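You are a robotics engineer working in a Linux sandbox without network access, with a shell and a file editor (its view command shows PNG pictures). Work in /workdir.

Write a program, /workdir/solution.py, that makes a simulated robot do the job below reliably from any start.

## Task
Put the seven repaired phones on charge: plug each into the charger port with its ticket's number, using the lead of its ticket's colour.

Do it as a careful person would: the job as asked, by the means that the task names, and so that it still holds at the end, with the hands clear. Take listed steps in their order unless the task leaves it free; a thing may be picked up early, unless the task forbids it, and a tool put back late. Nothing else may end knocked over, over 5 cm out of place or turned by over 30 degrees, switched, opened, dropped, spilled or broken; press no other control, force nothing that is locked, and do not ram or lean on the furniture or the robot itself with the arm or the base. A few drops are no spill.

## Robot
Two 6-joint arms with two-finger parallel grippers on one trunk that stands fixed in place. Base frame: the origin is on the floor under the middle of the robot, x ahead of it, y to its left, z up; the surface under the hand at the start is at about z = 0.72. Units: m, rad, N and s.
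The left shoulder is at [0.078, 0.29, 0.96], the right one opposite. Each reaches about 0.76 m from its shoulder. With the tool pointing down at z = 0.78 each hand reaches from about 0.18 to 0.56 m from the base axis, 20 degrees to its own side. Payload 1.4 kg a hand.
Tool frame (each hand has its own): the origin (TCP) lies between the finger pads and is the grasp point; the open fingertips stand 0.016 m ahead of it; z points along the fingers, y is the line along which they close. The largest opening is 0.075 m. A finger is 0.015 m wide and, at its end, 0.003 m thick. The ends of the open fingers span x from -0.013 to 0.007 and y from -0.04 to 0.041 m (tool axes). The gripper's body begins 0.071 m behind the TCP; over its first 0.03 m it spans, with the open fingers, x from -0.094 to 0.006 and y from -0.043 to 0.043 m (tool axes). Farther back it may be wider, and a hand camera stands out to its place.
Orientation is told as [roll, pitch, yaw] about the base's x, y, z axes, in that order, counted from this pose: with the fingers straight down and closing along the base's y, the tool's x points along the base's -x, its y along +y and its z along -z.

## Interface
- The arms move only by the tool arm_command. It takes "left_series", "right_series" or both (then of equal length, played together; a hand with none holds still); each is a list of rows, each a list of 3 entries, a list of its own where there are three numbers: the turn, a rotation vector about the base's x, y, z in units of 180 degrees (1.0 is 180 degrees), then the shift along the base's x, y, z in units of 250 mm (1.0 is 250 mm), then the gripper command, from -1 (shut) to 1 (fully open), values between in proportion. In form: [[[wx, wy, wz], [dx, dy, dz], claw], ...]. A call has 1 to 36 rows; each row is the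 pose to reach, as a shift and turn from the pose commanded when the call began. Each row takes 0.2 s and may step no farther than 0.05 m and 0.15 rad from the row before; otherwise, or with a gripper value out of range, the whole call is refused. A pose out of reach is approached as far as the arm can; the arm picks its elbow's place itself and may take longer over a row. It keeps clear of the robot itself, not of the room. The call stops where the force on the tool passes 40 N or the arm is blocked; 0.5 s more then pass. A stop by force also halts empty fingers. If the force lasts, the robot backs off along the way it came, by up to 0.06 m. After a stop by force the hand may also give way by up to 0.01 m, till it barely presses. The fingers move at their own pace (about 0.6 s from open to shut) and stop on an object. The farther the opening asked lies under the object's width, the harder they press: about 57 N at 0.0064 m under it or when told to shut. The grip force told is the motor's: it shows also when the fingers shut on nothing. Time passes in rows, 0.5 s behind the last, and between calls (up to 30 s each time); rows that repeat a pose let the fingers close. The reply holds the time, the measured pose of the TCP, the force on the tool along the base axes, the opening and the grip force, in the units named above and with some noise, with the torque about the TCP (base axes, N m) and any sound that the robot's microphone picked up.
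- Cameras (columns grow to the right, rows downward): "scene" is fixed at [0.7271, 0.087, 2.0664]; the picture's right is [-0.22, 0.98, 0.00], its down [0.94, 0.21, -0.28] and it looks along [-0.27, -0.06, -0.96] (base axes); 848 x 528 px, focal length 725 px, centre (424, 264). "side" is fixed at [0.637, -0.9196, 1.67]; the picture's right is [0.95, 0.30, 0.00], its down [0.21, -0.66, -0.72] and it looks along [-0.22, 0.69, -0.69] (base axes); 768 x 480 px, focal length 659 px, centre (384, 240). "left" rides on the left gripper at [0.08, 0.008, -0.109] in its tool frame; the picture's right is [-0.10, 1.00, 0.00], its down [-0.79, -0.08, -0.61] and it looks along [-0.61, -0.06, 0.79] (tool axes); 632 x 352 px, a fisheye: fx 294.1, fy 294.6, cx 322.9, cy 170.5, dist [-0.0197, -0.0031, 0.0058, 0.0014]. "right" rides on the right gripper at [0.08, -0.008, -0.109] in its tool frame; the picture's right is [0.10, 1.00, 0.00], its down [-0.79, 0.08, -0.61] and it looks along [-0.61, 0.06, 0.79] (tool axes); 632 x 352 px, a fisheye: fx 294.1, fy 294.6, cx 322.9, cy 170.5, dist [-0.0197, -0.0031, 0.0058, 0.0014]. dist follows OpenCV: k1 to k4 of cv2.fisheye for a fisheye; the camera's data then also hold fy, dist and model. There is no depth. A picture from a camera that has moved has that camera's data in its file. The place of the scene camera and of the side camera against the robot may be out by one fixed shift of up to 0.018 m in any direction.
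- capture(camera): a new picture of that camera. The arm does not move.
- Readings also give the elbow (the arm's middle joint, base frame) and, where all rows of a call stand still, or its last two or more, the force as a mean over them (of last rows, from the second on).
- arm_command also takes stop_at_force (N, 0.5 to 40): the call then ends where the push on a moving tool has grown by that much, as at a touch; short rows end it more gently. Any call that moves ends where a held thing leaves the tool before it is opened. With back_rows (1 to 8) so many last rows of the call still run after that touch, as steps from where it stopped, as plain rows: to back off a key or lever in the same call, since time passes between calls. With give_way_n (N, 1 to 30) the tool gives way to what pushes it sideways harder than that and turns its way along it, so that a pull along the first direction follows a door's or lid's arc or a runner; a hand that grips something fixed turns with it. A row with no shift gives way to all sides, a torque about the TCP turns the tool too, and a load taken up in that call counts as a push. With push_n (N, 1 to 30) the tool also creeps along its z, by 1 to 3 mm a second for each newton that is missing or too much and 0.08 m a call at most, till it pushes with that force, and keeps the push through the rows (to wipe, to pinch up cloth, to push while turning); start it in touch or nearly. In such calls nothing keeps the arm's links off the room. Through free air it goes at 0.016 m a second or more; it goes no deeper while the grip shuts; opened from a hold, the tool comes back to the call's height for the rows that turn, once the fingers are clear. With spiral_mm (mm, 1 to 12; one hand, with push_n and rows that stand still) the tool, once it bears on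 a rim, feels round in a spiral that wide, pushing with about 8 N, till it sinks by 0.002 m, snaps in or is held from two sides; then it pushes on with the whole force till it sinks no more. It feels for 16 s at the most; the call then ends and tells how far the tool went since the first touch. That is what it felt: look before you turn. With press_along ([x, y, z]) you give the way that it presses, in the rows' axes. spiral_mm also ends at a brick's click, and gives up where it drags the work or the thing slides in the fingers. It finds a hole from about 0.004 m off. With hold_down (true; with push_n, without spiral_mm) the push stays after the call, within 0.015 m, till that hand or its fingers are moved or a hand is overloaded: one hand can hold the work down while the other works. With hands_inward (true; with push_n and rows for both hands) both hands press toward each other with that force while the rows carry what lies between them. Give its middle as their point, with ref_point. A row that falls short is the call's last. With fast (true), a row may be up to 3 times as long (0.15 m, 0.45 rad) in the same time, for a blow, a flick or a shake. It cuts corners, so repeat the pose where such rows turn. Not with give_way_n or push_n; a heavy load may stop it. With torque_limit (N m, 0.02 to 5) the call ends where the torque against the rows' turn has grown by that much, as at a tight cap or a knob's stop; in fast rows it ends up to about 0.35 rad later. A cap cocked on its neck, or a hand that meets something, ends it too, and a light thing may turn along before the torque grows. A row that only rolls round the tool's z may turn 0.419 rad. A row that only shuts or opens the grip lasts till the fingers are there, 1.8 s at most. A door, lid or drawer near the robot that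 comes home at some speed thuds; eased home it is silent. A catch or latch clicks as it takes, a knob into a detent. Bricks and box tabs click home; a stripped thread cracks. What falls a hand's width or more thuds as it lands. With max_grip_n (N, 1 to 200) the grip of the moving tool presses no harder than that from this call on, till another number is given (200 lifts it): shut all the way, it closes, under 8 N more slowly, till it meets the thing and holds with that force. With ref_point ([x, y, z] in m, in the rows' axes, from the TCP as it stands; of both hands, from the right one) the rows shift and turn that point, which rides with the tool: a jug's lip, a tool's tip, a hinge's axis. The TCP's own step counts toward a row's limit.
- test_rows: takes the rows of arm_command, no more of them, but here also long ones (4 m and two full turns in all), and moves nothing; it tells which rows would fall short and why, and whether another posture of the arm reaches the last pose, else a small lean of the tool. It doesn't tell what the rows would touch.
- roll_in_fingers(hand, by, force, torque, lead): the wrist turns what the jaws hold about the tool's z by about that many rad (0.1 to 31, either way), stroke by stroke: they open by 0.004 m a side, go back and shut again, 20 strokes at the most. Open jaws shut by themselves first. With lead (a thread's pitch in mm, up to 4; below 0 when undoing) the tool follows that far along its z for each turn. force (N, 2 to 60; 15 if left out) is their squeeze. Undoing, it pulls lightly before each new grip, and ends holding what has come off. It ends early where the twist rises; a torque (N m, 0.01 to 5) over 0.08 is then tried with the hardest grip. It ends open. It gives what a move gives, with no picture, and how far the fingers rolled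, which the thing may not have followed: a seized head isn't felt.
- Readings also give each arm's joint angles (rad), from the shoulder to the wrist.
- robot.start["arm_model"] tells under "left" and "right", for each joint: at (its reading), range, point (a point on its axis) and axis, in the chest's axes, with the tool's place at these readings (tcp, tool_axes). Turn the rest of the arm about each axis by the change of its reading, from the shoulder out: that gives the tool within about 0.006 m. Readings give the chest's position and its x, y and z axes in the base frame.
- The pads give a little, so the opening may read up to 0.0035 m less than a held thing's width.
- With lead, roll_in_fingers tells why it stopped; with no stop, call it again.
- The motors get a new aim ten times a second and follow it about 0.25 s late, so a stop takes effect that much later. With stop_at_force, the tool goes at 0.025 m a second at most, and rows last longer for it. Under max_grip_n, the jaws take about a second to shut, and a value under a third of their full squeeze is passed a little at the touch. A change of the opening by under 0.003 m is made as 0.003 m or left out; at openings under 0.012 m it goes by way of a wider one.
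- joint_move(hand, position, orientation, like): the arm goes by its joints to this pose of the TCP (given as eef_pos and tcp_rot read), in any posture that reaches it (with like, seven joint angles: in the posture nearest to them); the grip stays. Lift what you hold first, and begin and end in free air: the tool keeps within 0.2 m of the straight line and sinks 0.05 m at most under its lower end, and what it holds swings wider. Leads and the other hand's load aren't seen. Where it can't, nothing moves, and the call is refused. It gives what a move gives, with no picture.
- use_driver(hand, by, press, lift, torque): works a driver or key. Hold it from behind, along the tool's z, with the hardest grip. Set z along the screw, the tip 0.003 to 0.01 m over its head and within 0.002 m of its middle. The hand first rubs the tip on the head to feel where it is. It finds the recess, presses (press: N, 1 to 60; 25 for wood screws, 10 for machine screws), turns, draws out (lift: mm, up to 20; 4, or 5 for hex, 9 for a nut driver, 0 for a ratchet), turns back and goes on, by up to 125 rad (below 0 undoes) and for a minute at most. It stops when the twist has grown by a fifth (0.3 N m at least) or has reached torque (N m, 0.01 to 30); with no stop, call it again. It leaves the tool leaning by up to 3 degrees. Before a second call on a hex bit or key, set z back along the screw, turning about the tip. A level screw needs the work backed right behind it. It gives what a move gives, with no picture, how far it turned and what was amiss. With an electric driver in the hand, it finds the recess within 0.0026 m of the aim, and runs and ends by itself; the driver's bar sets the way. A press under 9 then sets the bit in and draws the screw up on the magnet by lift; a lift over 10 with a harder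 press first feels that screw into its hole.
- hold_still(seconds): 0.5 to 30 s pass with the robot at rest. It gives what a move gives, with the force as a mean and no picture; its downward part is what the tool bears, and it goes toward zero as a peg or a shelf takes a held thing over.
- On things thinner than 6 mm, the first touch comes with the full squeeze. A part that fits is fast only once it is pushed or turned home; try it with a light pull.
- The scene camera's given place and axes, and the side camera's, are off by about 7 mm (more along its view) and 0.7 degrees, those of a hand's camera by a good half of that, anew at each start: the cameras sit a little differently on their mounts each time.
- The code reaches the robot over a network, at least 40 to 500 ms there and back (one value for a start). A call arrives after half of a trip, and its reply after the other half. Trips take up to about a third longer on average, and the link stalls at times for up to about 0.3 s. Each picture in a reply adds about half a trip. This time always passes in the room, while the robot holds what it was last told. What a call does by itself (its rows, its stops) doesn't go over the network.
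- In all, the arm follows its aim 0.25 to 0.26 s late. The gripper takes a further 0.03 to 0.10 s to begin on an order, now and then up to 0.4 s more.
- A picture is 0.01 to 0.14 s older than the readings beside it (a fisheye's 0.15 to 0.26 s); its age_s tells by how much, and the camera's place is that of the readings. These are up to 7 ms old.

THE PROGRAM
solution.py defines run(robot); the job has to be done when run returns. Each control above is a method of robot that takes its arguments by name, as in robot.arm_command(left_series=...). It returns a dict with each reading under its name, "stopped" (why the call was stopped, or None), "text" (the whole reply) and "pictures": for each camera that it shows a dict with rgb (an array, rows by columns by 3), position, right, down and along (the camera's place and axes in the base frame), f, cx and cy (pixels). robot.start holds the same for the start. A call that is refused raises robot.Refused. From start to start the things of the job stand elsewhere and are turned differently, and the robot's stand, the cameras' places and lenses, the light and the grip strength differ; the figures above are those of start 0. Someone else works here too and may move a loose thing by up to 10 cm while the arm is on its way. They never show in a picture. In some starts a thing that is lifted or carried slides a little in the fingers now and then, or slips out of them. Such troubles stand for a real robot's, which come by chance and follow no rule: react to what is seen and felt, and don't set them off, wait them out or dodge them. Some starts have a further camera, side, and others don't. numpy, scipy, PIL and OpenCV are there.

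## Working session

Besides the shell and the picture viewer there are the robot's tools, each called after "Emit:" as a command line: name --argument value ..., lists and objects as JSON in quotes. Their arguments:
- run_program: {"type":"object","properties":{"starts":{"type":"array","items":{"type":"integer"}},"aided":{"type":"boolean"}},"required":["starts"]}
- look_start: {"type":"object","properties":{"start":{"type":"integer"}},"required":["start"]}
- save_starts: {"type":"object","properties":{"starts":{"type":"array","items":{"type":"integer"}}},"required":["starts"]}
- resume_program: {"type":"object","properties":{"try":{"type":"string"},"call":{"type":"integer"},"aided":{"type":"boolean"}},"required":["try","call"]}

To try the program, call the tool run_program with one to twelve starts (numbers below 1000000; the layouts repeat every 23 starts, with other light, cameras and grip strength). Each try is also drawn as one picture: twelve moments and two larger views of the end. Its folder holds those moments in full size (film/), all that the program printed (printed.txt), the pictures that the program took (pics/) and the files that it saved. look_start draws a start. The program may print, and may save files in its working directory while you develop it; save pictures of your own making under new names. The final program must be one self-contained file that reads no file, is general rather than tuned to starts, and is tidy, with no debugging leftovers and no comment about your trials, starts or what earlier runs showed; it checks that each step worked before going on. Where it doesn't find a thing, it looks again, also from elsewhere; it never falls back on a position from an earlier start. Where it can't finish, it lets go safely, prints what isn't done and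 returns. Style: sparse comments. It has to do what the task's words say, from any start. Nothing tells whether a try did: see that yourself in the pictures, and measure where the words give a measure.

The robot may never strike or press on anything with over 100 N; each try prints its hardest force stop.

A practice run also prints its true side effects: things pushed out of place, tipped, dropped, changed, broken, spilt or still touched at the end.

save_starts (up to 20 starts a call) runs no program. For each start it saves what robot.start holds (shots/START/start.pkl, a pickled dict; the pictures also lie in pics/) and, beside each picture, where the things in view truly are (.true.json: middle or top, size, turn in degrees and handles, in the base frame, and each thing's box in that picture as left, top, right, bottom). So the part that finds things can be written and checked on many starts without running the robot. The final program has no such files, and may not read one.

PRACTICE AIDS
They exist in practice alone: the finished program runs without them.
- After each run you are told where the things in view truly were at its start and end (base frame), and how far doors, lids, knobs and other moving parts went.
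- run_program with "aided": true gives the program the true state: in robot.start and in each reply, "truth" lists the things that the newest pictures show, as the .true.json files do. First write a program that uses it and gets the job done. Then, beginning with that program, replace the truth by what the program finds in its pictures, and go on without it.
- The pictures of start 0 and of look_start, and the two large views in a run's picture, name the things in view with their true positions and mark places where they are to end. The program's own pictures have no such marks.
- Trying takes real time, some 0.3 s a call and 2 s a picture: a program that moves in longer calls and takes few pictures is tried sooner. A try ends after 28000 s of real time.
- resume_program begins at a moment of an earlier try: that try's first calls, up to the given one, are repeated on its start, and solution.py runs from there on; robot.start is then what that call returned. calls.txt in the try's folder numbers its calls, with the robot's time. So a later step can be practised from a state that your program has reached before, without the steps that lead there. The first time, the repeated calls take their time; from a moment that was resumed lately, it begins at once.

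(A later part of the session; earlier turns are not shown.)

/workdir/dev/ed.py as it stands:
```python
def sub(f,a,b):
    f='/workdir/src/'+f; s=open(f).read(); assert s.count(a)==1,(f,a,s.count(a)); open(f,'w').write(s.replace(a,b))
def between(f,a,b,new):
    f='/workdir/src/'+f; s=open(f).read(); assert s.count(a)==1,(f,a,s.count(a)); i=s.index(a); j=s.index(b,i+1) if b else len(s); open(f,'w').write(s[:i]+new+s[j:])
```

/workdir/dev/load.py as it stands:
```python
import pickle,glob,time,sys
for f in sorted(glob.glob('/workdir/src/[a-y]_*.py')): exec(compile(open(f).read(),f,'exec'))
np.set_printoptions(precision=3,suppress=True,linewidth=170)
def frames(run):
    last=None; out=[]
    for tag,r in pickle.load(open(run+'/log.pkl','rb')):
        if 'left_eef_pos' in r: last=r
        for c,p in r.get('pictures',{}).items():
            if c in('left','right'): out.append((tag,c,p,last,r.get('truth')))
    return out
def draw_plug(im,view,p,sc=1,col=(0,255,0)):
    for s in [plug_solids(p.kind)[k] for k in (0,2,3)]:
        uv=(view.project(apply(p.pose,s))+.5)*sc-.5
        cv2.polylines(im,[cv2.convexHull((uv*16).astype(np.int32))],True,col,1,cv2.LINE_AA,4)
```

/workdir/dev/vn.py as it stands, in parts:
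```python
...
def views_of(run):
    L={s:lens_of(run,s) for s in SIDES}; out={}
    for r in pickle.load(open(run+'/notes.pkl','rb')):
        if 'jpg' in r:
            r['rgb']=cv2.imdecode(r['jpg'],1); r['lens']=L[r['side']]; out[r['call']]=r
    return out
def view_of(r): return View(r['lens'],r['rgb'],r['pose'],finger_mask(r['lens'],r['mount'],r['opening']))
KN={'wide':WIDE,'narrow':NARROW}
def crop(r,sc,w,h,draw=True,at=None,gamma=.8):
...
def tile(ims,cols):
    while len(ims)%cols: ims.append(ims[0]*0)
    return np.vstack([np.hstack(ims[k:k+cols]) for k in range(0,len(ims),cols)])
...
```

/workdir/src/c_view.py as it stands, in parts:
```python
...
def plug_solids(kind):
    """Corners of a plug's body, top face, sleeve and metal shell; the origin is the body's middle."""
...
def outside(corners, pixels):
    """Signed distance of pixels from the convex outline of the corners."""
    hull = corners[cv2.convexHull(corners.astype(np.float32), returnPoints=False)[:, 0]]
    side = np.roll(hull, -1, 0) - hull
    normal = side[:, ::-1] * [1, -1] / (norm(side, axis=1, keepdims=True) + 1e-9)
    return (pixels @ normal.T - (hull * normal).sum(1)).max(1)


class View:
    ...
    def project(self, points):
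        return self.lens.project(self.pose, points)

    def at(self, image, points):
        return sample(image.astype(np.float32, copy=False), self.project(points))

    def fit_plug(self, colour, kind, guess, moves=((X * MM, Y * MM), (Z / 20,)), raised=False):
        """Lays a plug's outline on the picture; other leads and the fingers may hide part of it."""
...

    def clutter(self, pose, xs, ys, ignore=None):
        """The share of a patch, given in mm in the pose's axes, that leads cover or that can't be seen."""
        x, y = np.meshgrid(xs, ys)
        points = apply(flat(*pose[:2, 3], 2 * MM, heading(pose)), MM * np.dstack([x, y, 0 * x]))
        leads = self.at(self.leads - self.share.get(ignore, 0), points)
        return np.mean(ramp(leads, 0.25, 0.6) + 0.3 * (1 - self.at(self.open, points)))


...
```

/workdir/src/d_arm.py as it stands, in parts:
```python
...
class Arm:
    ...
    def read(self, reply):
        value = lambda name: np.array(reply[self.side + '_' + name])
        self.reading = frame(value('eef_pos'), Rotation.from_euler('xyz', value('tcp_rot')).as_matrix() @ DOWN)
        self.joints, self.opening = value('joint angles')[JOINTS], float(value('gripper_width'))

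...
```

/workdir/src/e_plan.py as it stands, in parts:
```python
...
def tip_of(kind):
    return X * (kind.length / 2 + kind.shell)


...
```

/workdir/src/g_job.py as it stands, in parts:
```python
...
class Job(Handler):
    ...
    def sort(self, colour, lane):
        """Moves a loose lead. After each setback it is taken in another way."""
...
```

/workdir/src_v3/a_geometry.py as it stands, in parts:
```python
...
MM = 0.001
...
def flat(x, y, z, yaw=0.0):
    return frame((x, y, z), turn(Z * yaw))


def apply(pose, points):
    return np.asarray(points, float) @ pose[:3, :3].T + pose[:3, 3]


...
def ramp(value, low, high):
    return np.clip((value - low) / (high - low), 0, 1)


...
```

```bash
cd /workdir; ls runs | tail -15; cat dev/sm.py; cat dev/p.sh; cat dev/land.py; cat dev/vn.py; nproc; python3 dev/sm.py runs/023_*
```

```text
020_start14
021_start0
021_start1
021_start2
021_start6
022_start0
022_start1
022_start2
022_start6
023_start0
023_start1
023_start2
023_start3
023_start4
023_start6
# compact story of a run: sm.py [from-to] runs...
import sys,re
lo,hi=0,1e9
SH={'a lead lies in the way':'WAY','it was not found':'NOTFOUND','the fingers did not close on it alone':'ALONE','it slid in the fingers':'SLID','it would not go into its port':'NOGO','the fingers did not close on its cable alone':'CALONE','it left the fingers':'LEFT','it could not be made out':'UNCLEAR','it lies out of reach':'REACH'}
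for run in sys.argv[1:]:
    if not run.startswith('runs'): lo,hi=map(int,run.split('-')); continue
    out='# '+run
    for l in open(run+'/notes.txt'):
        l=l.strip(); w=l.split(); n=int(w[0])
        if not lo<=n<=hi: continue
        if w[1]=='####': out+=' | %d %s%s'%(n,w[3][0].upper(),'' if w[4]=='None' else '@%d'%round(float(w[4])*100))
        elif w[1]=='==':
            if w[2]=='pick': out+=' %s%s'%(w[4][0],w[5][0])+('' if w[6]=='25' else 'L'+w[6])+('b' if w[7]=='True' else '')+('' if w[8]=='True' else 'x')
            else: out+=' %d:%s-%s%s'%(n,w[2].upper(),w[3][0].upper(),w[4][0])
        elif w[1]=='try': out+='.'
        elif w[1]=='astray': out+='(astray)'
        elif w[1]=='!!': t=' '.join(w[5:]); out+='!'+SH.get(t,t)
        elif w[1]=='STOP': out+='(STOP%d %s)'%(n,l.split(':')[1][:30] if ':' in l else l[-40:])
        elif w[1]=='heard:': out+='+' if 'snap' in l else '<'+' '.join(w[2:])+'>'
        elif w[1]=='put': v=re.findall(r'-?\d+\.?\d*',l[l.index('['):l.index(']')]); out+='>%d,%d'%(float(v[0])/10,round(float(v[1])/10))
    print(out+' END %d'%n)
#!/bin/bash
# p.sh run from to [colour]
awk -v a=$2 -v b=$3 '$1>=a && $1<=b' /workdir/runs/$1/notes.txt | grep -v -E ' (look|clutter|port) ' | awk -v c="$4" '$2!="plug" || $3==c' | sed -E 's/\[\(.*//; s/ +/ /g; s/([0-9]\.[0-9][0-9])[0-9]+/\1/g' | cut -c1-150; echo
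# where the far plug lay when next seen after a lead was let down
import sys,re
PY=dict(green=.402,red=.3203,white=.2387,purple=.157,yellow=-.157,blue=-.2387,orange=-.3203)
for run in sys.argv[1:]:
    pend={}; out=[]; turn=None
    for l in open(run+'/notes.txt'):
        w=l.split()
        if w[1]=='####': turn=dict(c=w[3],sort=w[4]!='None',n=int(w[0]))
        elif w[1]=='==' and turn: turn.update(kind=w[4],side=w[5][0],how=w[2])
        elif w[1]=='put' and turn['sort']: v=re.findall(r'-?\d+\.?\d*',l.split('[')[1]); pend[turn['c']]=(turn,float(v[1]),'put')
        elif w[1]=='heard:' and 'snap' in l and turn['sort']: pend[turn['c']]=(turn,PY[turn['c']]*1e3,'IN')
        elif w[1]=='plug' and w[2] in pend and w[3]!=pend[w[2]][0]['kind']:
            t,y,how=pend.pop(w[2]); v=[float(x) for x in re.findall(r'-?\d+\.?\d*',l.split('[')[1])]
            out.append('%d%s%s%s@%d:%s x%d y%+d h%d'%(t['n'],t['c'][0].upper(),t['kind'][0] if t['how']=='pick' else 'C',t['side'],y/10,how,v[0],v[1]-y,v[2]))
    print(run[5:],' | '.join(out))
# vn.py run out scale cols w h calls...   : crops of looks round the fingertips with the model drawn in
import sys,json
exec(open('/workdir/dev/load.py').read())
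def lens_of(run,side):
    j=json.load(open(run+'/pics/000_%s.json'%side)); j['rgb']=np.zeros((352,632,3),np.uint8); return Lens(j)
def views_of(run):
    L={s:lens_of(run,s) for s in SIDES}; out={}
    for r in pickle.load(open(run+'/notes.pkl','rb')):
        if 'jpg' in r:
            r['rgb']=cv2.imdecode(r['jpg'],1); r['lens']=L[r['side']]; out[r['call']]=r
    return out
def view_of(r): return View(r['lens'],r['rgb'],r['pose'],finger_mask(r['lens'],r['mount'],r['opening']))
KN={'wide':WIDE,'narrow':NARROW}
def crop(r,sc,w,h,draw=True,at=None,gamma=.8):
    lens=r['lens']; c=lens.project(r['mount'],MM*np.array([-8,0,26.])) if at is None else at
    x0,y0=int(np.clip(c[0]-w/2,0,632-w)),int(np.clip(c[1]-h/2,0,352-h))
    im=cv2.resize(r['rgb'][y0:y0+h,x0:x0+w,::-1].copy(),None,fx=sc,fy=sc,interpolation=cv2.INTER_CUBIC)
    im=(255*(im/255.)**gamma).astype(np.uint8)
    P=lambda p:((lens.project(r['pose'],p)-[x0,y0]+.5)*sc-.5)
    if draw:
        if r['held']:
            tool=r['pose']@inv(r['mount']); k=KN[r['held'][1]]
            for s in [plug_solids(k)[i] for i in (1,3)]:
                cv2.polylines(im,[cv2.convexHull((P(apply(tool@r['held'][2],s))*16).astype(np.int32))],True,(255,0,255),1,cv2.LINE_AA,4)
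        for k in range(7):
            for m,a,b in ((charger_port(k+1),6.75,2.87),(phone_port(k),4.3,1.2)):
                cv2.polylines(im,[(P(m+MM*np.array([(0,a,b),(0,-a,b),(0,-a,-b),(0,a,-b)]))*16).astype(np.int32)],True,(0,255,0),1,cv2.LINE_AA,4)
    cv2.putText(im,str(r['call']),(3,14),0,.5,(0,255,255),1)
    return im
def tile(ims,cols):
    while len(ims)%cols: ims.append(ims[0]*0)
    return np.vstack([np.hstack(ims[k:k+cols]) for k in range(0,len(ims),cols)])
if __name__=='__main__':
    out,sc,cols,w,h=sys.argv[1],float(sys.argv[2]),int(sys.argv[3]),int(sys.argv[4]),int(sys.argv[5]); ims=[]
    for a in sys.argv[6:]:
        if a.startswith('runs'): V=views_of(a); continue
        ims.append(crop(V[min(V,key=lambda k:abs(k-.1-int(a.rstrip('n'))))],sc,w,h,not a.endswith('n')))
    cv2.imwrite(out,tile(ims,cols))
2
# runs/023_start0 | 18 P@-40 nr>-8,-42 | 35 Y@-14 nr.+ | 55 O@-30 nr nr!UNCLEAR | 66 G@20 nl>-8,18 | 83 O@-30 nr.+ | 106 B@5 nl>-9,3 | 124 B@-22 nr.+ | 147 R@34 nl.+ | 167 G@42 nl.+ | 186 W@26 nl.+ | 205 P@6 nr>-8,4 | 222 P@18 nl.+ | 242 Y wr>-8,-11 | 257 Y wr.+ | 274 P wr wr.+ | 293 B wr wr>-8,-19 | 309 B wr>-8,-19 | 323 B wr>-8,-19 | 337 B wr>-8,-19 | 351 B wr>-8,-19 | 365 B wr>-8,-19 | 379 B wr>-8,-19 | 393 B wr>-8,-19 | 407 B wr.+ | 424 W wl wl.+ | 444 O wr END 450
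# runs/023_start1 | 18 O@-40 nr>-8,-42 | 37 B@2 nl>-8,0 | 55 R@34 nlL-10>-8,32 | 73 R@34 nl.+ | 93 G@42 nl>-8,40 | 111 G@42 nl.+ | 129 W@26 nl!SLID>-8,24 | 148 Y@-14 nr.+ | 170 B@-22 nr nr.+ | 194 P@6 nr!WAY | 200 W@26 wl wl!WAY | 209 P@2 wrL0>-9,4 | 229 O@-30 nr.+ | 248 W@26 251:CABLE-Wn>-10,24 | 265 W@26 nl........+ | 295 P@18 nl.+ | 315 Y wl wl.+ | 334 P wl wlL12!WAY | 342 P wlL12x>-8,18 | 357 P wl.+ | 376 B wr wr.+ | 396 W wl wlL12>-8,28 | 413 W wl.+ | 431 O wr wr.+ END 448
# runs/023_start2 | 18 B@24 nl>-5,22 | 36 R@34 nl.+ | 56 G@42 nl.+ | 77 P@-40 nr>-8,-42 | 95 O@-30 nr.+ | 116 B@-3 nl>-10,-5 | 133 W@26!REACH | 136 W@26 wl>-8,28 | 156 Y@-14 nr.+ | 179 B@-22 nr.+ | 198 W@26 nl nl.+ | 219 P@6 nr>-8,4 | 236 P@18 nl>-8,16 | 255 P@18 nl.+ | 273 Y wr.+ | 291 P wl wl.+ | 311 B wr.+ | 329 W wl wl.....+ | 356 O wr>-8,-28 | 371 O wr>-8,-28 | 385 O wr.+ | 402 R wl wl........+ | 444 G wl END 450
# runs/023_start3 | 18 P@-40 nr>-8,-42 | 35 O@-30 nr.+ | 57 B@7 nl>-8,5 | 75 R@34 nlL0>-8,32(STOP92  row 7 (row 7) | 93 G@42 nl.+ | 114 R@34 nl.+ | 132 W@26 nlL12>-8,24 | 151 Y@-14 nr.+ | 169 W@26 nl....+ | 193 B@-22 nr.+ | 213 P@18!REACH | 215 P@18!REACH | 217 P@18 219:CABLE-Pn!CALONE | 225 P@18 nrx.+ | 244 Y wr.+ | 261 P wr wr.+ | 280 B wr wr..+ | 301 W wl wl.+ | 323 O wr wr.+ | 343 R wl wlL12>-8,36 | 361 R wl.+ | 378 G wl wl!SLID>-8,7 | 397 G wlx wrx wlx wrx!UNCLEAR | 408 G 411:CABLE-Gw!CALONE | 418 G wl wr wr!UNCLEAR | 429 G wlx wrx wrx wlL0x!UNCLEAR | 439 G 441:CABLE-Gw!CALONE | 447 G wl wr END 449
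# runs/023_start4 | 18 P@-40 nr>-8,-42 | 35 O@-30 nr.+ | 57 B@1 nr>-8,-1 | 77 R@34 nl.+ | 95 G@42 nl.+ | 116 W@17 nr>-8,15 | 135 Y@-14 nr.+ | 153 B@-22 nr.+ | 174 W@26 nl..+ | 195 P@18 nr.+ | 215 Y wr.+ | 232 P wr wr wr wr!UNCLEAR | 240 P wrx wrx wrx wrx!UNCLEAR | 248 P 251:CABLE-Pw>-10,20 | 262 P wr.+ | 280 B wr wr.+ | 301 W wl wl.+ | 322 O wr.+ | 340 R wl.+ | 359 G wl.+ END 390
# runs/023_start6 | 18 B@26 nl>-11,24 | 36 R@34 nl!NOTFOUND | 48 P@-40 nr>-8,-42 | 66 O@-30 nr.+ | 87 R@34 wl wl wl wl!UNCLEAR | 104 W@5 nr>-8,3 | 123 Y@-14 nr.+ | 144 B@-22 nr>-8,-24 | 163 R@34 nl!NOTFOUND | 175 B@-22 nr nr.+ | 198 R@34 wl wl wl wl!UNCLEAR | 215 W@26 nr>-11,24 | 234 W@26 nl.+ | 254 R@34 nl!NOTFOUND | 266 R@34 wl wl wl wl!UNCLEAR | 282 R@34 284:CABLE-Rn>-15,33 | 298 R@34 nl!WAY | 304 G@42 nl.+ | 323 P@18 nr.+ | 343 R@34 wl!WAY | 350 R@34 352:CABLE-Rn>-14,33 | 366 R@34 nl nl nl!UNCLEAR | 394 R@34 wl!WAY | 400 R@34 402:CABLE-Rn>-15,33 | 416 R@34 nl!WAY | 422 R@34 wl>-8,36 | 439 R@34 nl END 450
```

View /workdir/start0/pics/000_scene.png

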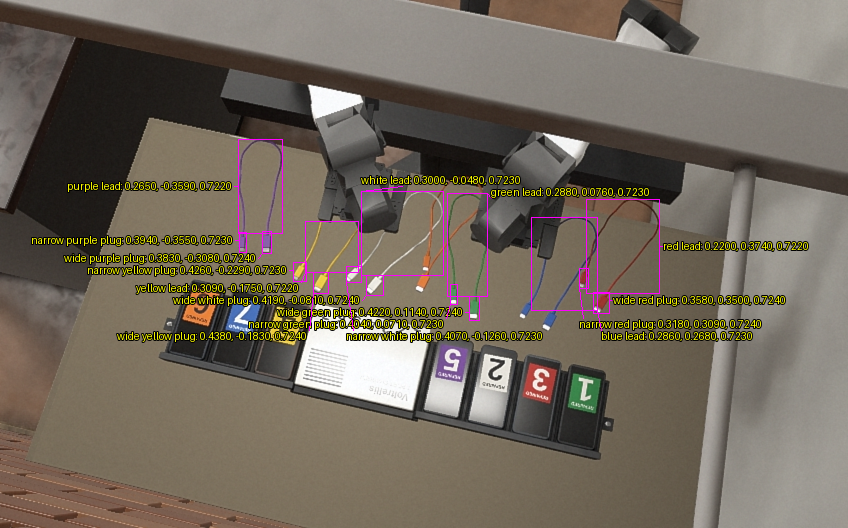

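```bash
cd /workdir; cp -r src src_v4; cat dev/raw.py; python3 dev/land.py runs/023_*; grep -h ' hold ' runs/023_start2/notes.txt | cut -c1-30 | head -8; grep -h ' hold ' runs/023_start1/notes.txt | cut -c1-30 | head -9
```

```text
# raw.py out cols scale run calls... : whole looks, turned so that the rack is on top
import sys
exec(open('/workdir/dev/vn.py').read().split("if __name__")[0])
ims=[]
for a in sys.argv[4:]:
    if a.startswith('runs'): V=views_of(a); continue
    c=min(V,key=lambda k:abs(k-int(a))); im=cv2.resize(V[c]['rgb'][290::-1,-40:40:-1,::-1].copy(),None,fx=float(sys.argv[3]),fy=float(sys.argv[3]),interpolation=cv2.INTER_AREA)
    cv2.putText(im,str(c),(3,14),0,.5,(0,255,255),1); ims.append(im)
cv2.imwrite(sys.argv[1],tile(ims,int(sys.argv[2])))
023_start0 18Pnr@-42:put x-102 y+55 h20 | 66Gnl@17:put x-116 y+21 h-3 | 106Bnl@2:put x-112 y+48 h15 | 205Pnr@3:put x-109 y-1 h-21 | 35Ynr@-15:IN x-98 y+31 h-14 | 222Pnl@15:IN x-118 y+17 h-16 | 124Bnr@-23:IN x-114 y+88 h15 | 186Wnl@23:IN x-117 y+30 h0 | 83Onr@-32:IN x-100 y+26 h-13
023_start1 55Rnl@32:put x-63 y+23 h0 | 37Bnl@0:put x-110 y+33 h24 | 93Gnl@40:put x-115 y+11 h-1 | 18Onr@-42:put x-111 y+34 h11 | 129Wnl@23:put x-107 y+79 h43 | 248WCl@23:put x-94 y+48 h42 | 209Pwr@4:put x-75 y-30 h-8 | 148Ynr@-15:IN x-49 y+45 h2 | 295Pnl@15:IN x-116 y+20 h-3 | 170Bnr@-23:IN x-130 y+84 h62 | 265Wnl@23:IN x-110 y+25 h6 | 229Onr@-32:IN x-91 y+7 h-19
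023_start2 18Bnl@21:put x-124 y+11 h-21 | 77Pnr@-42:put x-118 y+37 h9 | 116Bnl@-5:put x-118 y+36 h11 | 136Wwl@28:put x-126 y-57 h-27 | 219Pnr@3:put x-109 y+2 h-13 | 236Pnl@15:put x-135 y+0 h-21 | 156Ynr@-15:IN x-107 y+46 h0 | 255Pnl@15:IN x-99 y+9 h-23 | 179Bnr@-23:IN x-103 y+49 h8 | 198Wnl@23:IN x-93 y+19 h34 | 95Onr@-32:IN x-106 y+50 h4 | 36Rnl@32:IN x-94 y-3 h-38 | 56Gnl@40:IN x-102 y+32 h-9
023_start3 18Pnr@-42:put x-119 y+24 h2 | 75Rnl@32:put x-88 y+26 h2 | 57Bnl@4:put x-116 y+30 h19 | 132Wnl@23:put x-103 y+26 h8 | 151Ynr@-15:IN x-103 y+35 h7 | 225Pnr@15:IN x-88 y+89 h40 | 193Bnr@-23:IN x-108 y+90 h14 | 169Wnl@23:IN x-115 y+7 h-42 | 35Onr@-32:IN x-91 y+9 h-24 | 114Rnl@32:IN x-110 y+36 h20 | 93Gnl@40:IN x-101 y+1 h-37
023_start4 18Pnr@-42:put x-124 y+17 h-4 | 57Bnr@-1:put x-123 y+33 h1 | 116Wnr@14:put x-109 y+40 h18 | 135Ynr@-15:IN x-96 y+24 h-20 | 195Pnr@15:IN x-95 y-7 h-29 | 153Bnr@-23:IN x-122 y+95 h36 | 174Wnl@23:IN x-112 y+2 h-36 | 35Onr@-32:IN x-96 y+11 h-25 | 77Rnl@32:IN x-106 y+35 h-4 | 95Gnl@40:IN x-102 y+24 h-13
023_start6 18Bnl@23:put x-87 y+16 h0 | 48Pnr@-42:put x-111 y+47 h15 | 104Wnr@2:put x-124 y+18 h-7 | 144Bnr@-23:put x-82 y+0 h-14 | 215Wnr@23:put x-108 y+26 h12 | 282RCl@33:put x-144 y+7 h9 | 350RCl@33:put x-156 y+0 h-28 | 400RCl@33:put x-161 y-7 h-30 | 422Rwl@36:put x-105 y-27 h12
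47 hold 0.0109 [ 0.1 -0.   0.2
68 hold 0.0109 [-0. -0. -0.]mm
107 hold 0.0107 [ 0.2 -0.   0.
170 hold 0.0107 [0.  0.  0.1]m
191 hold 0.0109 [0. 0. 0.]mm 0
212 hold 0.0109 [-0.1 -0.  -0.
266 hold 0.0109 [-0.  -0.  -0.
284 hold 0.0148 [-0.1 -0.  -0.
84 hold 0.0108 [-0.  -0.  -0.1
122 hold 0.0108 [ 0.  -0.   0.
141 hold 0.0108 [0.5 0.  0.8]m
161 hold 0.0108 [-0.   0.  -0.
187 hold 0.0108 [-0.3  0.  -0.
241 hold 0.0108 [-0.1  0.  -0.
277 hold 0.0108 [-0.3  0.  -0.
287 hold 0.0108 [-0.2  0.  -0.
308 hold 0.0108 [0. 0. 0.]mm 0
```

```bash
cd /workdir; python3 dev/vn.py v/a.png 0.75 3 632 352 runs/023_start2 47n 68n 107n 170n 191n 212n runs/023_start4 47n 88n 146n 165n 186n 207n
```

```text
(no output)
```

View /workdir/v/a.png

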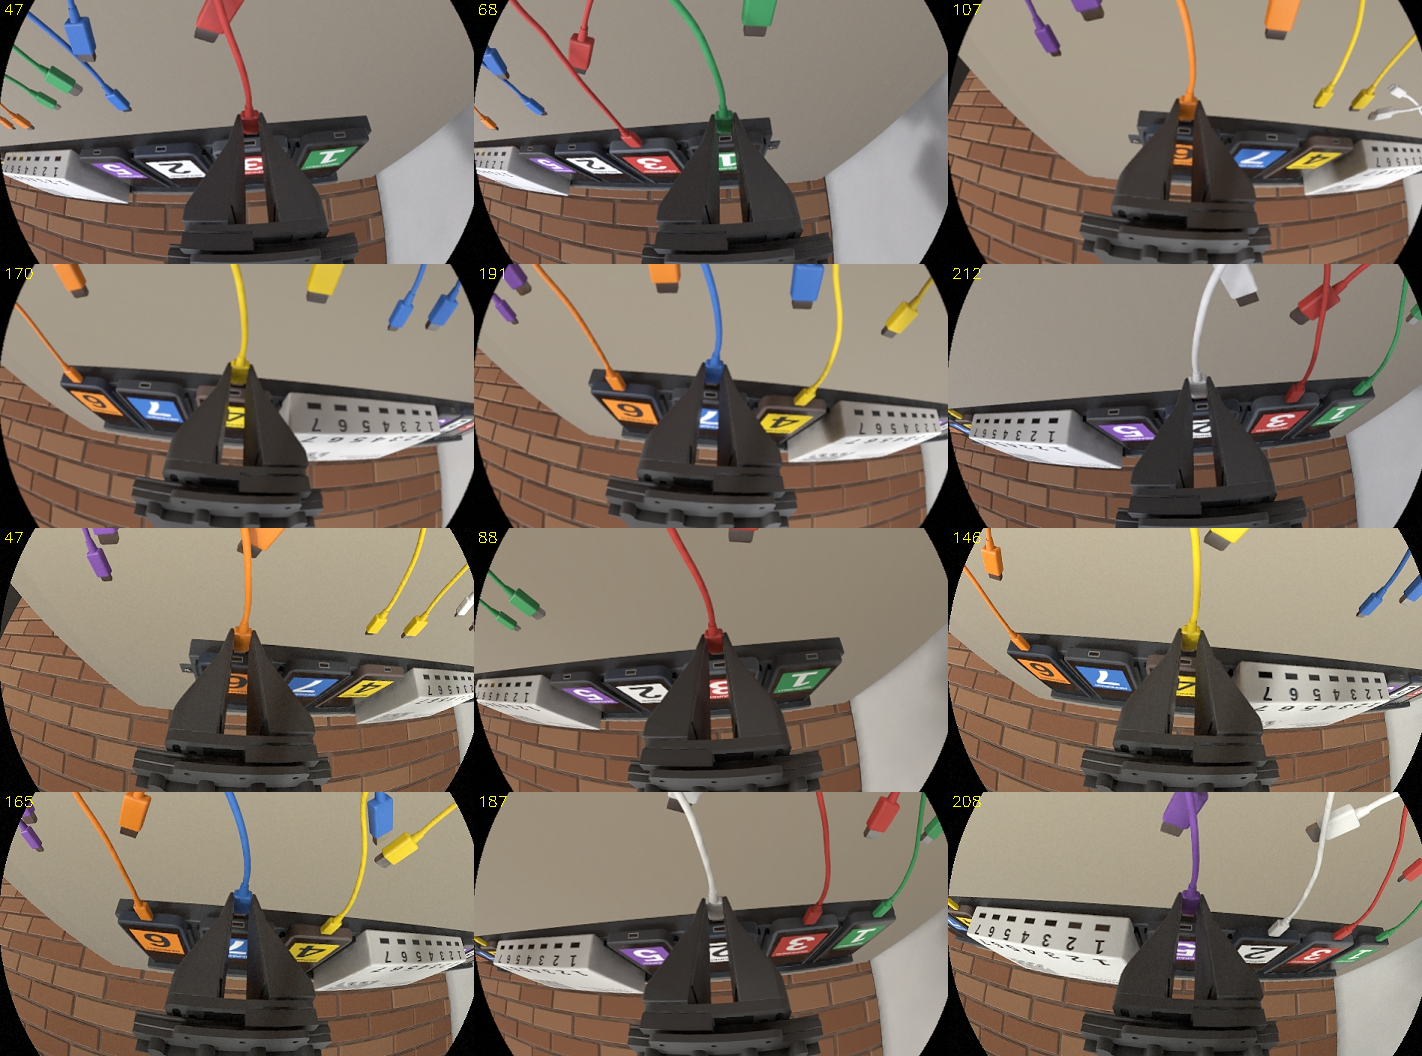

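```bash
cd /workdir; for a in "023_start0 186 204" "023_start1 265 294" "023_start2 198 218" "023_start3 169 192" "023_start4 174 194" "023_start6 234 253" "023_start4 135 152"; do echo "-- $a"; dev/p.sh $a none | grep -E 'held|hold|near|touch|try|heard|push'; done; grep -h -A1 ' hold ' runs/023_start[134]/notes.txt | grep port | head -30 | cut -c1-60 | tr '\n' ';'
```

```text
-- 023_start0 186 204
193 held -0.85 2.77 [ 1.3 -1.9 0. ]mm 0.28 0.82 True
198 hold 0.01 [0.1 0. 0.1]mm 0.06 0.79 [0.2 0. 0.3]mm pitch 1.60 0.04
199 near [-4.9 -0.4 0.4]mm
200 touch [1.5 0.4 0.3]mm
201 try [1.5 0. 0.2]mm [ 4.5 -0.5 0.3]mm [ 0. 0.2 -0.5]mm
202 heard: snap
202 push 15 [ 8. -0.6 0.1]mm
-- 023_start1 265 294
273 held 0.92 3.23 [0.3 0.4 0. ]mm 0.02 0.77 True
277 hold 0.01 [-0.3 0. -0.5]mm 0.15 0.76 [-0.2 0. -0.3]mm pitch 0.50 0.14
278 near [-5.3 0.9 1.1]mm
279 touch [1.3 0.2 1.1]mm
280 try [1.3 0. 0.2]mm [ 1.8 -0.9 1.1]mm [ 0. -0.8 -1.3]mm
281 try [ 1.3 0. -0.5]mm [ 1.8 -0.3 0.7]mm [ 0. -0.4 -1.8]mm
282 try [1.3 0.8 0.2]mm [1.9 0.6 0.8]mm [ 0. -0.2 -2.4]mm
283 try [ 1.3 -0.8 0.2]mm [ 1.1 -2. -2.9]mm [ 0. -0.1 -2.8]mm
284 try [1.1 0. 1.1]mm [ 1.1 -0.5 -0.6]mm [ 0. 0.5 -1.3]mm
285 try [ 1.1 0. -2. ]mm [ 0.9 -1.1 -2.9]mm [ 0. 0.7 -0.4]mm
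287 hold 0.01 [-0.2 0. -0.4]mm 0.10 0.75 [-0.2 0. -0.3]mm pitch -0.91 0.10
288 near [-4.5 -0.5 2.2]mm
289 touch [ 1.3 -1. 0.6]mm
290 try [1.3 0. 0.2]mm [ 1.3 0.2 -1.4]mm [ 0. 0.8 -2. ]mm
291 try [ 1.3 0. -0.5]mm [3.5 0.9 0.5]mm [ 0. 0.7 -1.2]mm
292 heard: snap
292 push 15 [7.5 1.2 0.3]mm
-- 023_start2 198 218
208 held 0.00 3.08 [ 0.5 -0.3 0. ]mm 0.10 0.83 True
212 hold 0.01 [-0.1 -0. -0.1]mm 0.05 0.81 [0. 0. 0.]mm pitch 1.51 0.03
213 near [-4.7 -0.7 0.5]mm
214 touch [ 2.2 1. -0.1]mm
215 try [2.2 0. 0.6]mm [4.6 0.4 0.2]mm [ 0. 0.1 -0.4]mm
216 heard: snap
216 push 15 [8.7 0.2 0.3]mm
-- 023_start3 169 192
177 held -0.23 4.12 [1.6 0.4 0. ]mm 0.06 0.83 True
181 hold 0.01 [ 0.1 -0. 0.1]mm 0.21 0.80 [ 0.2 -0. 0.3]mm pitch 0.68 0.20
182 near [-2.2 -0.7 0.8]mm
183 touch [ 1.6 0.6 -0. ]mm
184 try [1.6 0. 0.3]mm [ 2.4 0.5 -0.2]mm [ 0. 0.3 -0.6]mm
185 try [ 1.6 0. -0.4]mm [ 2.1 0.4 -0.2]mm [ 0. 0.1 -0.3]mm
186 try [1.6 0.8 0.3]mm [ 2.6 0.2 -0. ]mm [ 0. -0.1 -0.4]mm
187 try [ 1.6 -0.8 0.3]mm [ 4.5 -1.7 0.1]mm [ 0. 0.2 -0.3]mm
188 heard: snap
188 push 15 [ 7.9 -1.7 2. ]mm
-- 023_start4 174 194
182 held -0.90 1.78 [2.3 0.7 0. ]mm 0.05 0.81 True
187 hold 0.01 [0. 0. 0.]mm 0.06 0.79 [ 0.1 -0. 0.1]mm pitch 0.79 0.05
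188 near [-4.2 -0.2 1.7]mm
189 touch [1.3 0.7 0.6]mm
190 try [1.3 0. 0.2]mm [2.5 0.3 0.7]mm [ 0. -0.2 -1.6]mm
191 try [ 1.3 0. -0.5]mm [4.6 0.2 0.8]mm [ 0. -0.3 -1.9]mm
192 heard: snap
192 push 15 [ 8.5 -0.3 0.6]mm
-- 023_start6 234 253
241 held 0.08 5.28 [-0.1 -0. 0. ]mm 0.08 0.83 True
245 hold 0.01 [0.2 0. 0.4]mm 0.04 0.79 [0.3 0. 0.6]mm pitch 1.66 0.03
246 near [-3.9 -0.7 1.7]mm
247 touch [1.2 0.2 1. ]mm
248 try [1.2 0. 0.1]mm [ 3.9 -0.3 1.3]mm [ 0. 0.5 -1.8]mm
249 heard: snap
249 push 15 [ 7.4 -0.7 0.8]mm
-- 023_start4 135 152
142 held -1.35 4.42 [ 0.7 -0.5 0. ]mm 0.01 0.82 True
146 hold 0.01 [0. 0. 0.1]mm 0.00 0.78 [0. 0. 0.]mm pitch -0.86 0.00
147 near [-4.9 0.1 0.6]mm
148 touch [ 2.3 -0.6 1.7]mm
149 try [2.3 0. 0.6]mm [ 5.2 0.2 -0.3]mm [ 0. 0.1 -1.2]mm
150 heard: snap
150 push 15 [ 8.8 0.2 -0.8]mm
84 port [0. 0. 0.]mm 0.9668;122 port [ 0. -1.  0.]mm 0.9623;161 port [0.  0.4 0. ]mm 0.9565;187 port [0.  0.2 0. ]mm 0.9617;241 port [0.  1.4 0. ]mm 0.9482;277 port [ 0.  -0.2  0. ]mm 0.9603;287 port [ 0.5 -0.2  0. ]mm 0.9626;308 port [0. 0. 0.]mm 0.9683;327 port [0.5 0.4 0. ]mm 0.9276;367 port [1.  0.2 0. ]mm 0.9322;389 port [0.5 0.2 0. ]mm 0.9228;423 port [1.  0.2 0. ]mm 0.9238;444 port [0.5 0.2 0. ]mm 0.9222;47 port [0.5 0.6 0. ]mm 0.9758;105 port [0.5 0.  0. ]mm 0.9665;125 port [0.5 0.  0. ]mm 0.9717;162 port [0. 0. 0.]mm 0.9616;181 port [ 0.5 -0.4  0. ]mm 0.9653;206 port [0.5 0.2 0. ]mm 0.9705;237 port [ 0.5 -0.4  0. ]mm 0.9613;254 port [0.5 0.  0. ]mm 0.8813;273 port [ 0.5 -0.2  0. ]mm 0.8853;292 port [1.  0.4 0. ]mm 0.9425;314 port [1.5 0.  0. ]mm 0.9217;336 port [1.  0.2 0. ]mm 0.9247;371 port [ 1.5 -0.2  0. ]mm 0.9257;47 port [0.5 1.2 0. ]mm 0.9476;88 port [ 0.  -0.6  0. ]mm 0.9665;107 port [ 0.  -0.8  0. ]mm 0.9682;146 port [0.  0.4 0. ]mm 0.9392;
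```

```bash
cd /workdir; cat > /tmp/e1.py <<'EOF'
exec(open('/workdir/dev/ed.py').read())
sub('c_view.py','''    def clutter(self, pose, xs, ys, ignore=None):''','''    def crossed(self, plug):
        """The area in square mm that leads, its own too, cover close around a plug's body and ahead of it."""
        kind = plug.kind
        x, y = np.mgrid[-kind.length / 2:tip_of(kind)[0] + 12 * MM:MM, -kind.width / 2 - 5.5 * MM:kind.width / 2 + 6 * MM:MM]
        points = apply(plug.pose, np.c_[x.ravel(), y.ravel(), 0 * x.ravel()])
        pixels = self.project(points)
        bare = np.all([outside(self.project(apply(plug.pose, solid)), pixels) > 3 for solid in plug_solids(kind)], 0)
        return (self.at(ramp(self.leads, 0.25, 0.6) * self.table, points) * bare).sum()

    def clutter(self, pose, xs, ys, ignore=None):''')
EOF
python3 /tmp/e1.py; dev/build.sh; cat dev/load.py; cat > dev/cross.py <<'EOF'
exec(open('/workdir/dev/vn.py').read().split("if __name__")[0])
import re
res=[]
for run in sys.argv[1:]:
    V=views_of(run); last={}
    for l in open(run+'/notes.txt'):
        w=l.split()
        if w[1]=='==' and w[2]=='pick': c,k=w[3],w[4]
        if w[1]=='plug': last[w[2],w[3]]=(int(w[0]),[float(x) for x in re.findall(r'-?\d+\.?\d*',l.split('[')[1])])
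        if w[1]=='close':
            n=int(w[0]); r=V[n]; v=view_of(r); n0,p=last[c,k]
            plug=v.fit_plug(c,KN[k],flat(p[0]*MM,p[1]*MM,KN[k].height/2,np.radians(p[2])))
            v0=view_of(V[n0]); p0=v0.fit_plug(c,KN[k],plug.pose)
            res.append((v.crossed(plug),v0.crossed(p0),run[5:],n,c,k,plug.misfit,r))
res.sort(key=lambda x:-max(x[:2]))
print(len(res),[int(max(x[:2])) for x in res])
ims=[]
for x in res[:42]:
    im=crop(x[-1],1.1,200,170,False); cv2.putText(im,'%d %d %s %s'%(x[0],x[1],x[2][-2:],x[4][0]+x[5][0]),(40,14),0,.5,(255,255,0),1); ims.append(im)
cv2.imwrite('v/a.png',tile(ims,7))
EOF
python3 dev/cross.py runs/023_*
```

```text
import pickle,glob,time,sys
for f in sorted(glob.glob('/workdir/src/[a-y]_*.py')): exec(compile(open(f).read(),f,'exec'))
np.set_printoptions(precision=3,suppress=True,linewidth=170)
def frames(run):
    last=None; out=[]
    for tag,r in pickle.load(open(run+'/log.pkl','rb')):
        if 'left_eef_pos' in r: last=r
        for c,p in r.get('pictures',{}).items():
            if c in('left','right'): out.append((tag,c,p,last,r.get('truth')))
    return out
def draw_plug(im,view,p,sc=1,col=(0,255,0)):
    for s in [plug_solids(p.kind)[k] for k in (0,2,3)]:
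        uv=(view.project(apply(p.pose,s))+.5)*sc-.5
        cv2.polylines(im,[cv2.convexHull((uv*16).astype(np.int32))],True,col,1,cv2.LINE_AA,4)
129 [249, 152, 111, 97, 92, 85, 82, 79, 69, 64, 62, 59, 58, 57, 54, 48, 43, 32, 21, 20, 14, 12, 12, 11, 11, 10, 9, 6, 1, 1, 0, 0, 0, 0, 0, 0, 0, 0, 0, 0, 0, 0, 0, 0, 0, 0, 0, 0, 0, 0, 0, 0, 0, 0, 0, 0, 0, 0, 0, 0, 0, 0, 0, 0, 0, 0, 0, 0, 0, 0, 0, 0, 0, 0, 0, 0, 0, 0, 0, 0, 0, 0, 0, 0, 0, 0, 0, 0, 0, 0, 0, 0, 0, 0, 0, 0, 0, 0, 0, 0, 0, 0, 0, 0, 0, 0, 0, 0, 0, 0, 0, 0, 0, 0, 0, 0, 0, 0, 0, 0, 0, 0, 0, 0, 0, 0, 0, 0, 0]
```

View /workdir/v/a.png

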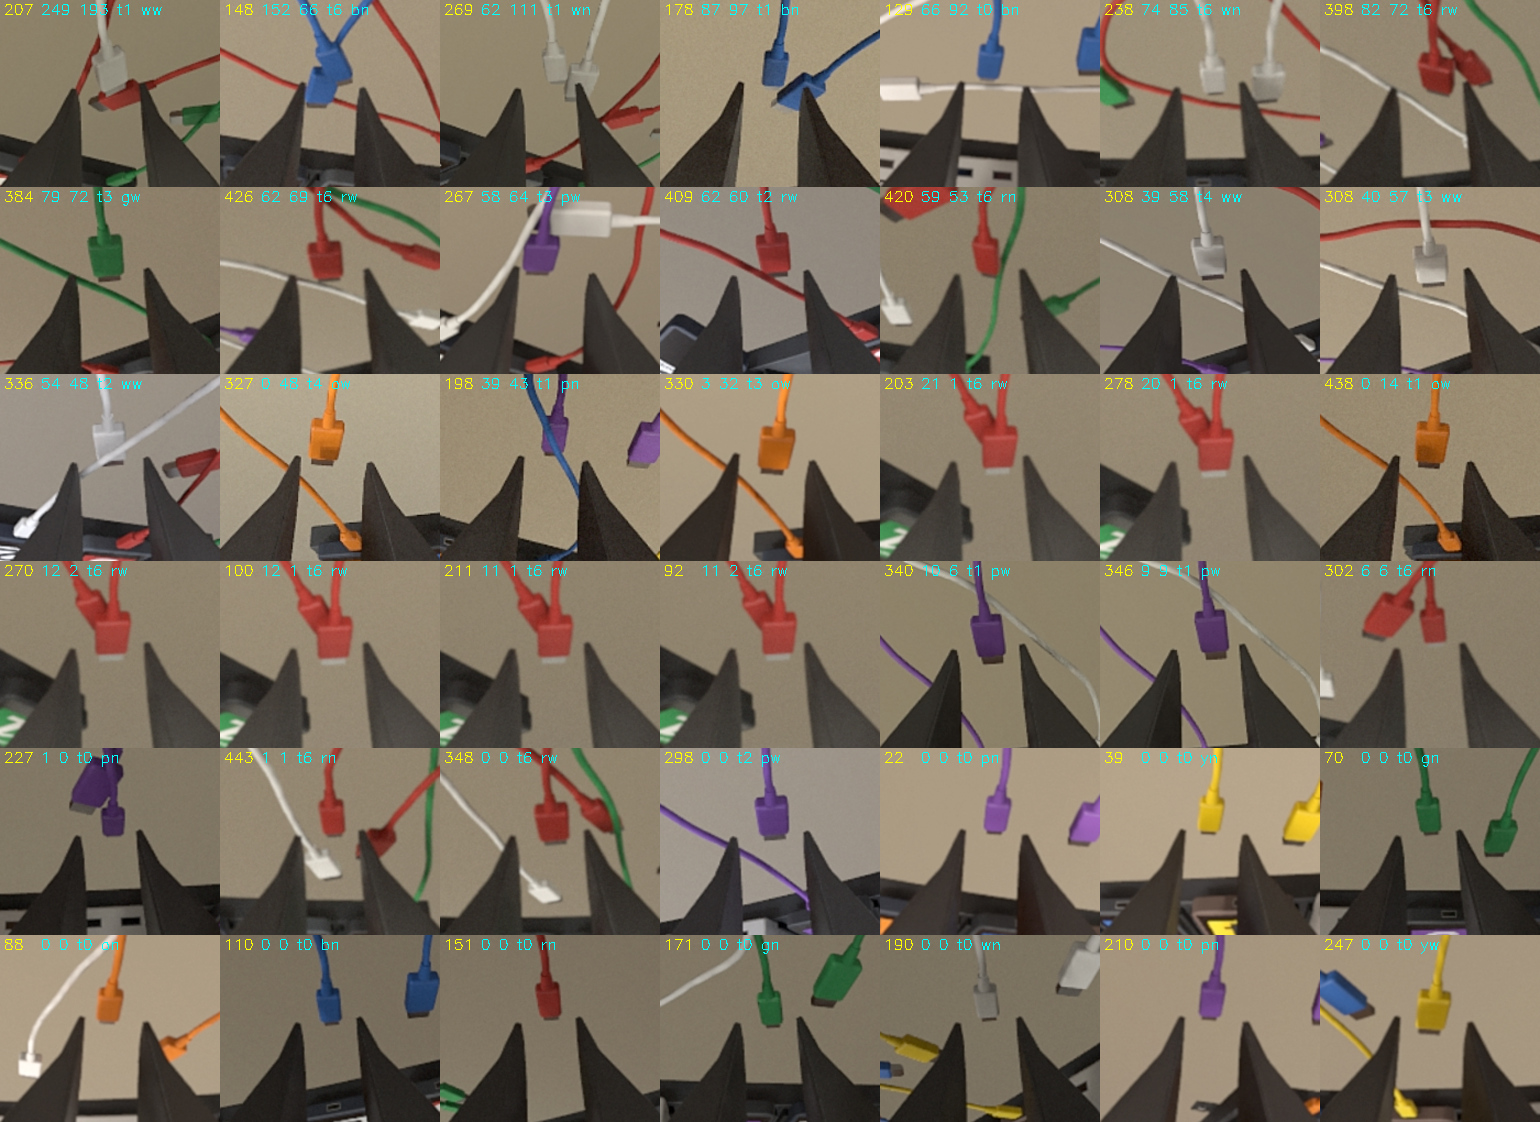

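```bash
cd /workdir; dev/p.sh 023_start6 87 103 red; dev/p.sh 023_start4 232 247 purple; dev/p.sh 023_start0 55 65 orange;  dev/p.sh 023_start3 378 429 green
```

```text
87 #### turn red 0.34 1 
87 == pick red wide left 25 False True
90 plug red wide [-46.5 387.1]mm 60.19 0.13 1 1
92 close 0.20 0.15 0.99
92 == pick red wide left 25 False True
96 plug red wide [-46.7 381.4]mm 55.17 0.06 1 1
96 == pick red wide left 25 False True
98 plug red wide [-46.5 387. ]mm 60.84 0.14 1 1
100 close 0.21 0.16 0.99
100 == pick red wide left 25 False True

232 #### turn purple None 0 {}
232 == pick purple wide right 25 False True
234 plug purple wide [-95.9 149.6]mm -29.84 0.08 0.99 1
234 == pick purple wide right 25 False True
236 plug purple wide [-96.6 150.3]mm 149.6 0.08 0.99 1
236 == pick purple wide right 25 False True
238 plug purple wide [-101.6 152.6]mm -26.72 0.11 0.99 1
238 == pick purple wide right 25 False True
240 plug purple wide [-96.7 150.1]mm 150.4 0.08 1 1
240 !! TROUBLE purple - it could not be made out
240 #### turn purple None 1 {}
240 == pick purple wide right 25 False False
242 plug purple wide [-101.5 152.6]mm -26.7 0.12 0.99 1
242 == pick purple wide right 25 False False
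244 plug purple wide [-96.7 150.1]mm 150.3 0.08 0.99 1
244 == pick purple wide right 25 False False
246 plug purple wide [-101.3 152.6]mm -26.74 0.12 0.99 1
246 == pick purple wide right 25 False False

55 #### turn orange -0.29 0 
55 == pick orange narrow right 25 False True
57 plug orange wide [-97.8 71.3]mm -13.23 0.01 0.95 2
57 plug orange narrow [-138.4 70.4]mm -162 0.19 0.97 2
60 plug orange wide [-98.2 71.5]mm -13.24 0.00 1 2
60 plug orange narrow [-136.9 69.8]mm 6.92 0.11 1 2
60 == pick orange narrow right 25 False True
63 plug orange wide [-97.5 71.3]mm -13.14 0.01 0.96 2
63 plug orange narrow [-137.7 70.4]mm -163 0.19 0.99 2

378 #### turn green None 0 {}
378 == pick green wide left 25 False True
380 plug green wide [-101.2 403.7]mm -37.4 0.09 1 1
380 == pick green wide left 25 False True
382 plug green wide [-101.3 404.4]mm -37.55 0.04 1 1
384 close 0.04 0.12 0.99
385 down [-2.3 1.1 3.65 1.5 -0.08 -0.23]
386 width 0.01
387 held -0.00 2.29 [ 2.2 -1.7 0. ]mm 0.11 0.87 False
390 hold 0.01 [-0.5 0. -0.8]mm 0.38 0.85 [-1.9 0. -3.3]mm pitch 14.32 0.28
390 !! TROUBLE green - it slid in the fingers
393 put [-85. 66.7]mm 0
397 #### turn green None 1 {}
397 == pick green wide left 25 False False
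399 plug green wide [-70.3 89.8]mm 107.2 0.17 0.78 1
399 == pick green wide right 25 False False
402 plug green wide [-97.9 105. ]mm 12.7 0.06 0.87 1
402 == pick green wide left 25 False False
405 plug green wide [-71. 88.4]mm 108.3 0.15 0.78 1
405 == pick green wide right 25 False False
408 plug green wide [-97.8 104.9]mm 14.12 0.05 0.91 1
408 !! TROUBLE green - it could not be made out
408 #### turn green None 2 {}
411 == cable green wide right 12 False [-88.8 50.9]mm 0.06 24
415 down [ 7.64 -1.96 1.18 1.08 2.3 3.83]
416 width 0.00
416 !! TROUBLE green - the fingers did not close on its cable alone
418 #### turn green None 3 {}
418 == pick green wide left 25 False True
421 plug green wide [-72.1 97.5]mm 93.01 0.26 0.69 1
421 == pick green wide right 25 False True
424 plug green wide [-91.8 112.9]mm 145.4 0.08 0.97 1
424 == pick green wide right 25 False True
426 plug green wide [-103.8 101.5]mm -172 0.11 0.99 1
429 plug green wide [-78.5 96.1]mm 58.38 0.30 0.88 1
429 !! TROUBLE green - it could not be made out
429 #### turn green None 4 {}
429 == pick green wide left 25 False False
```

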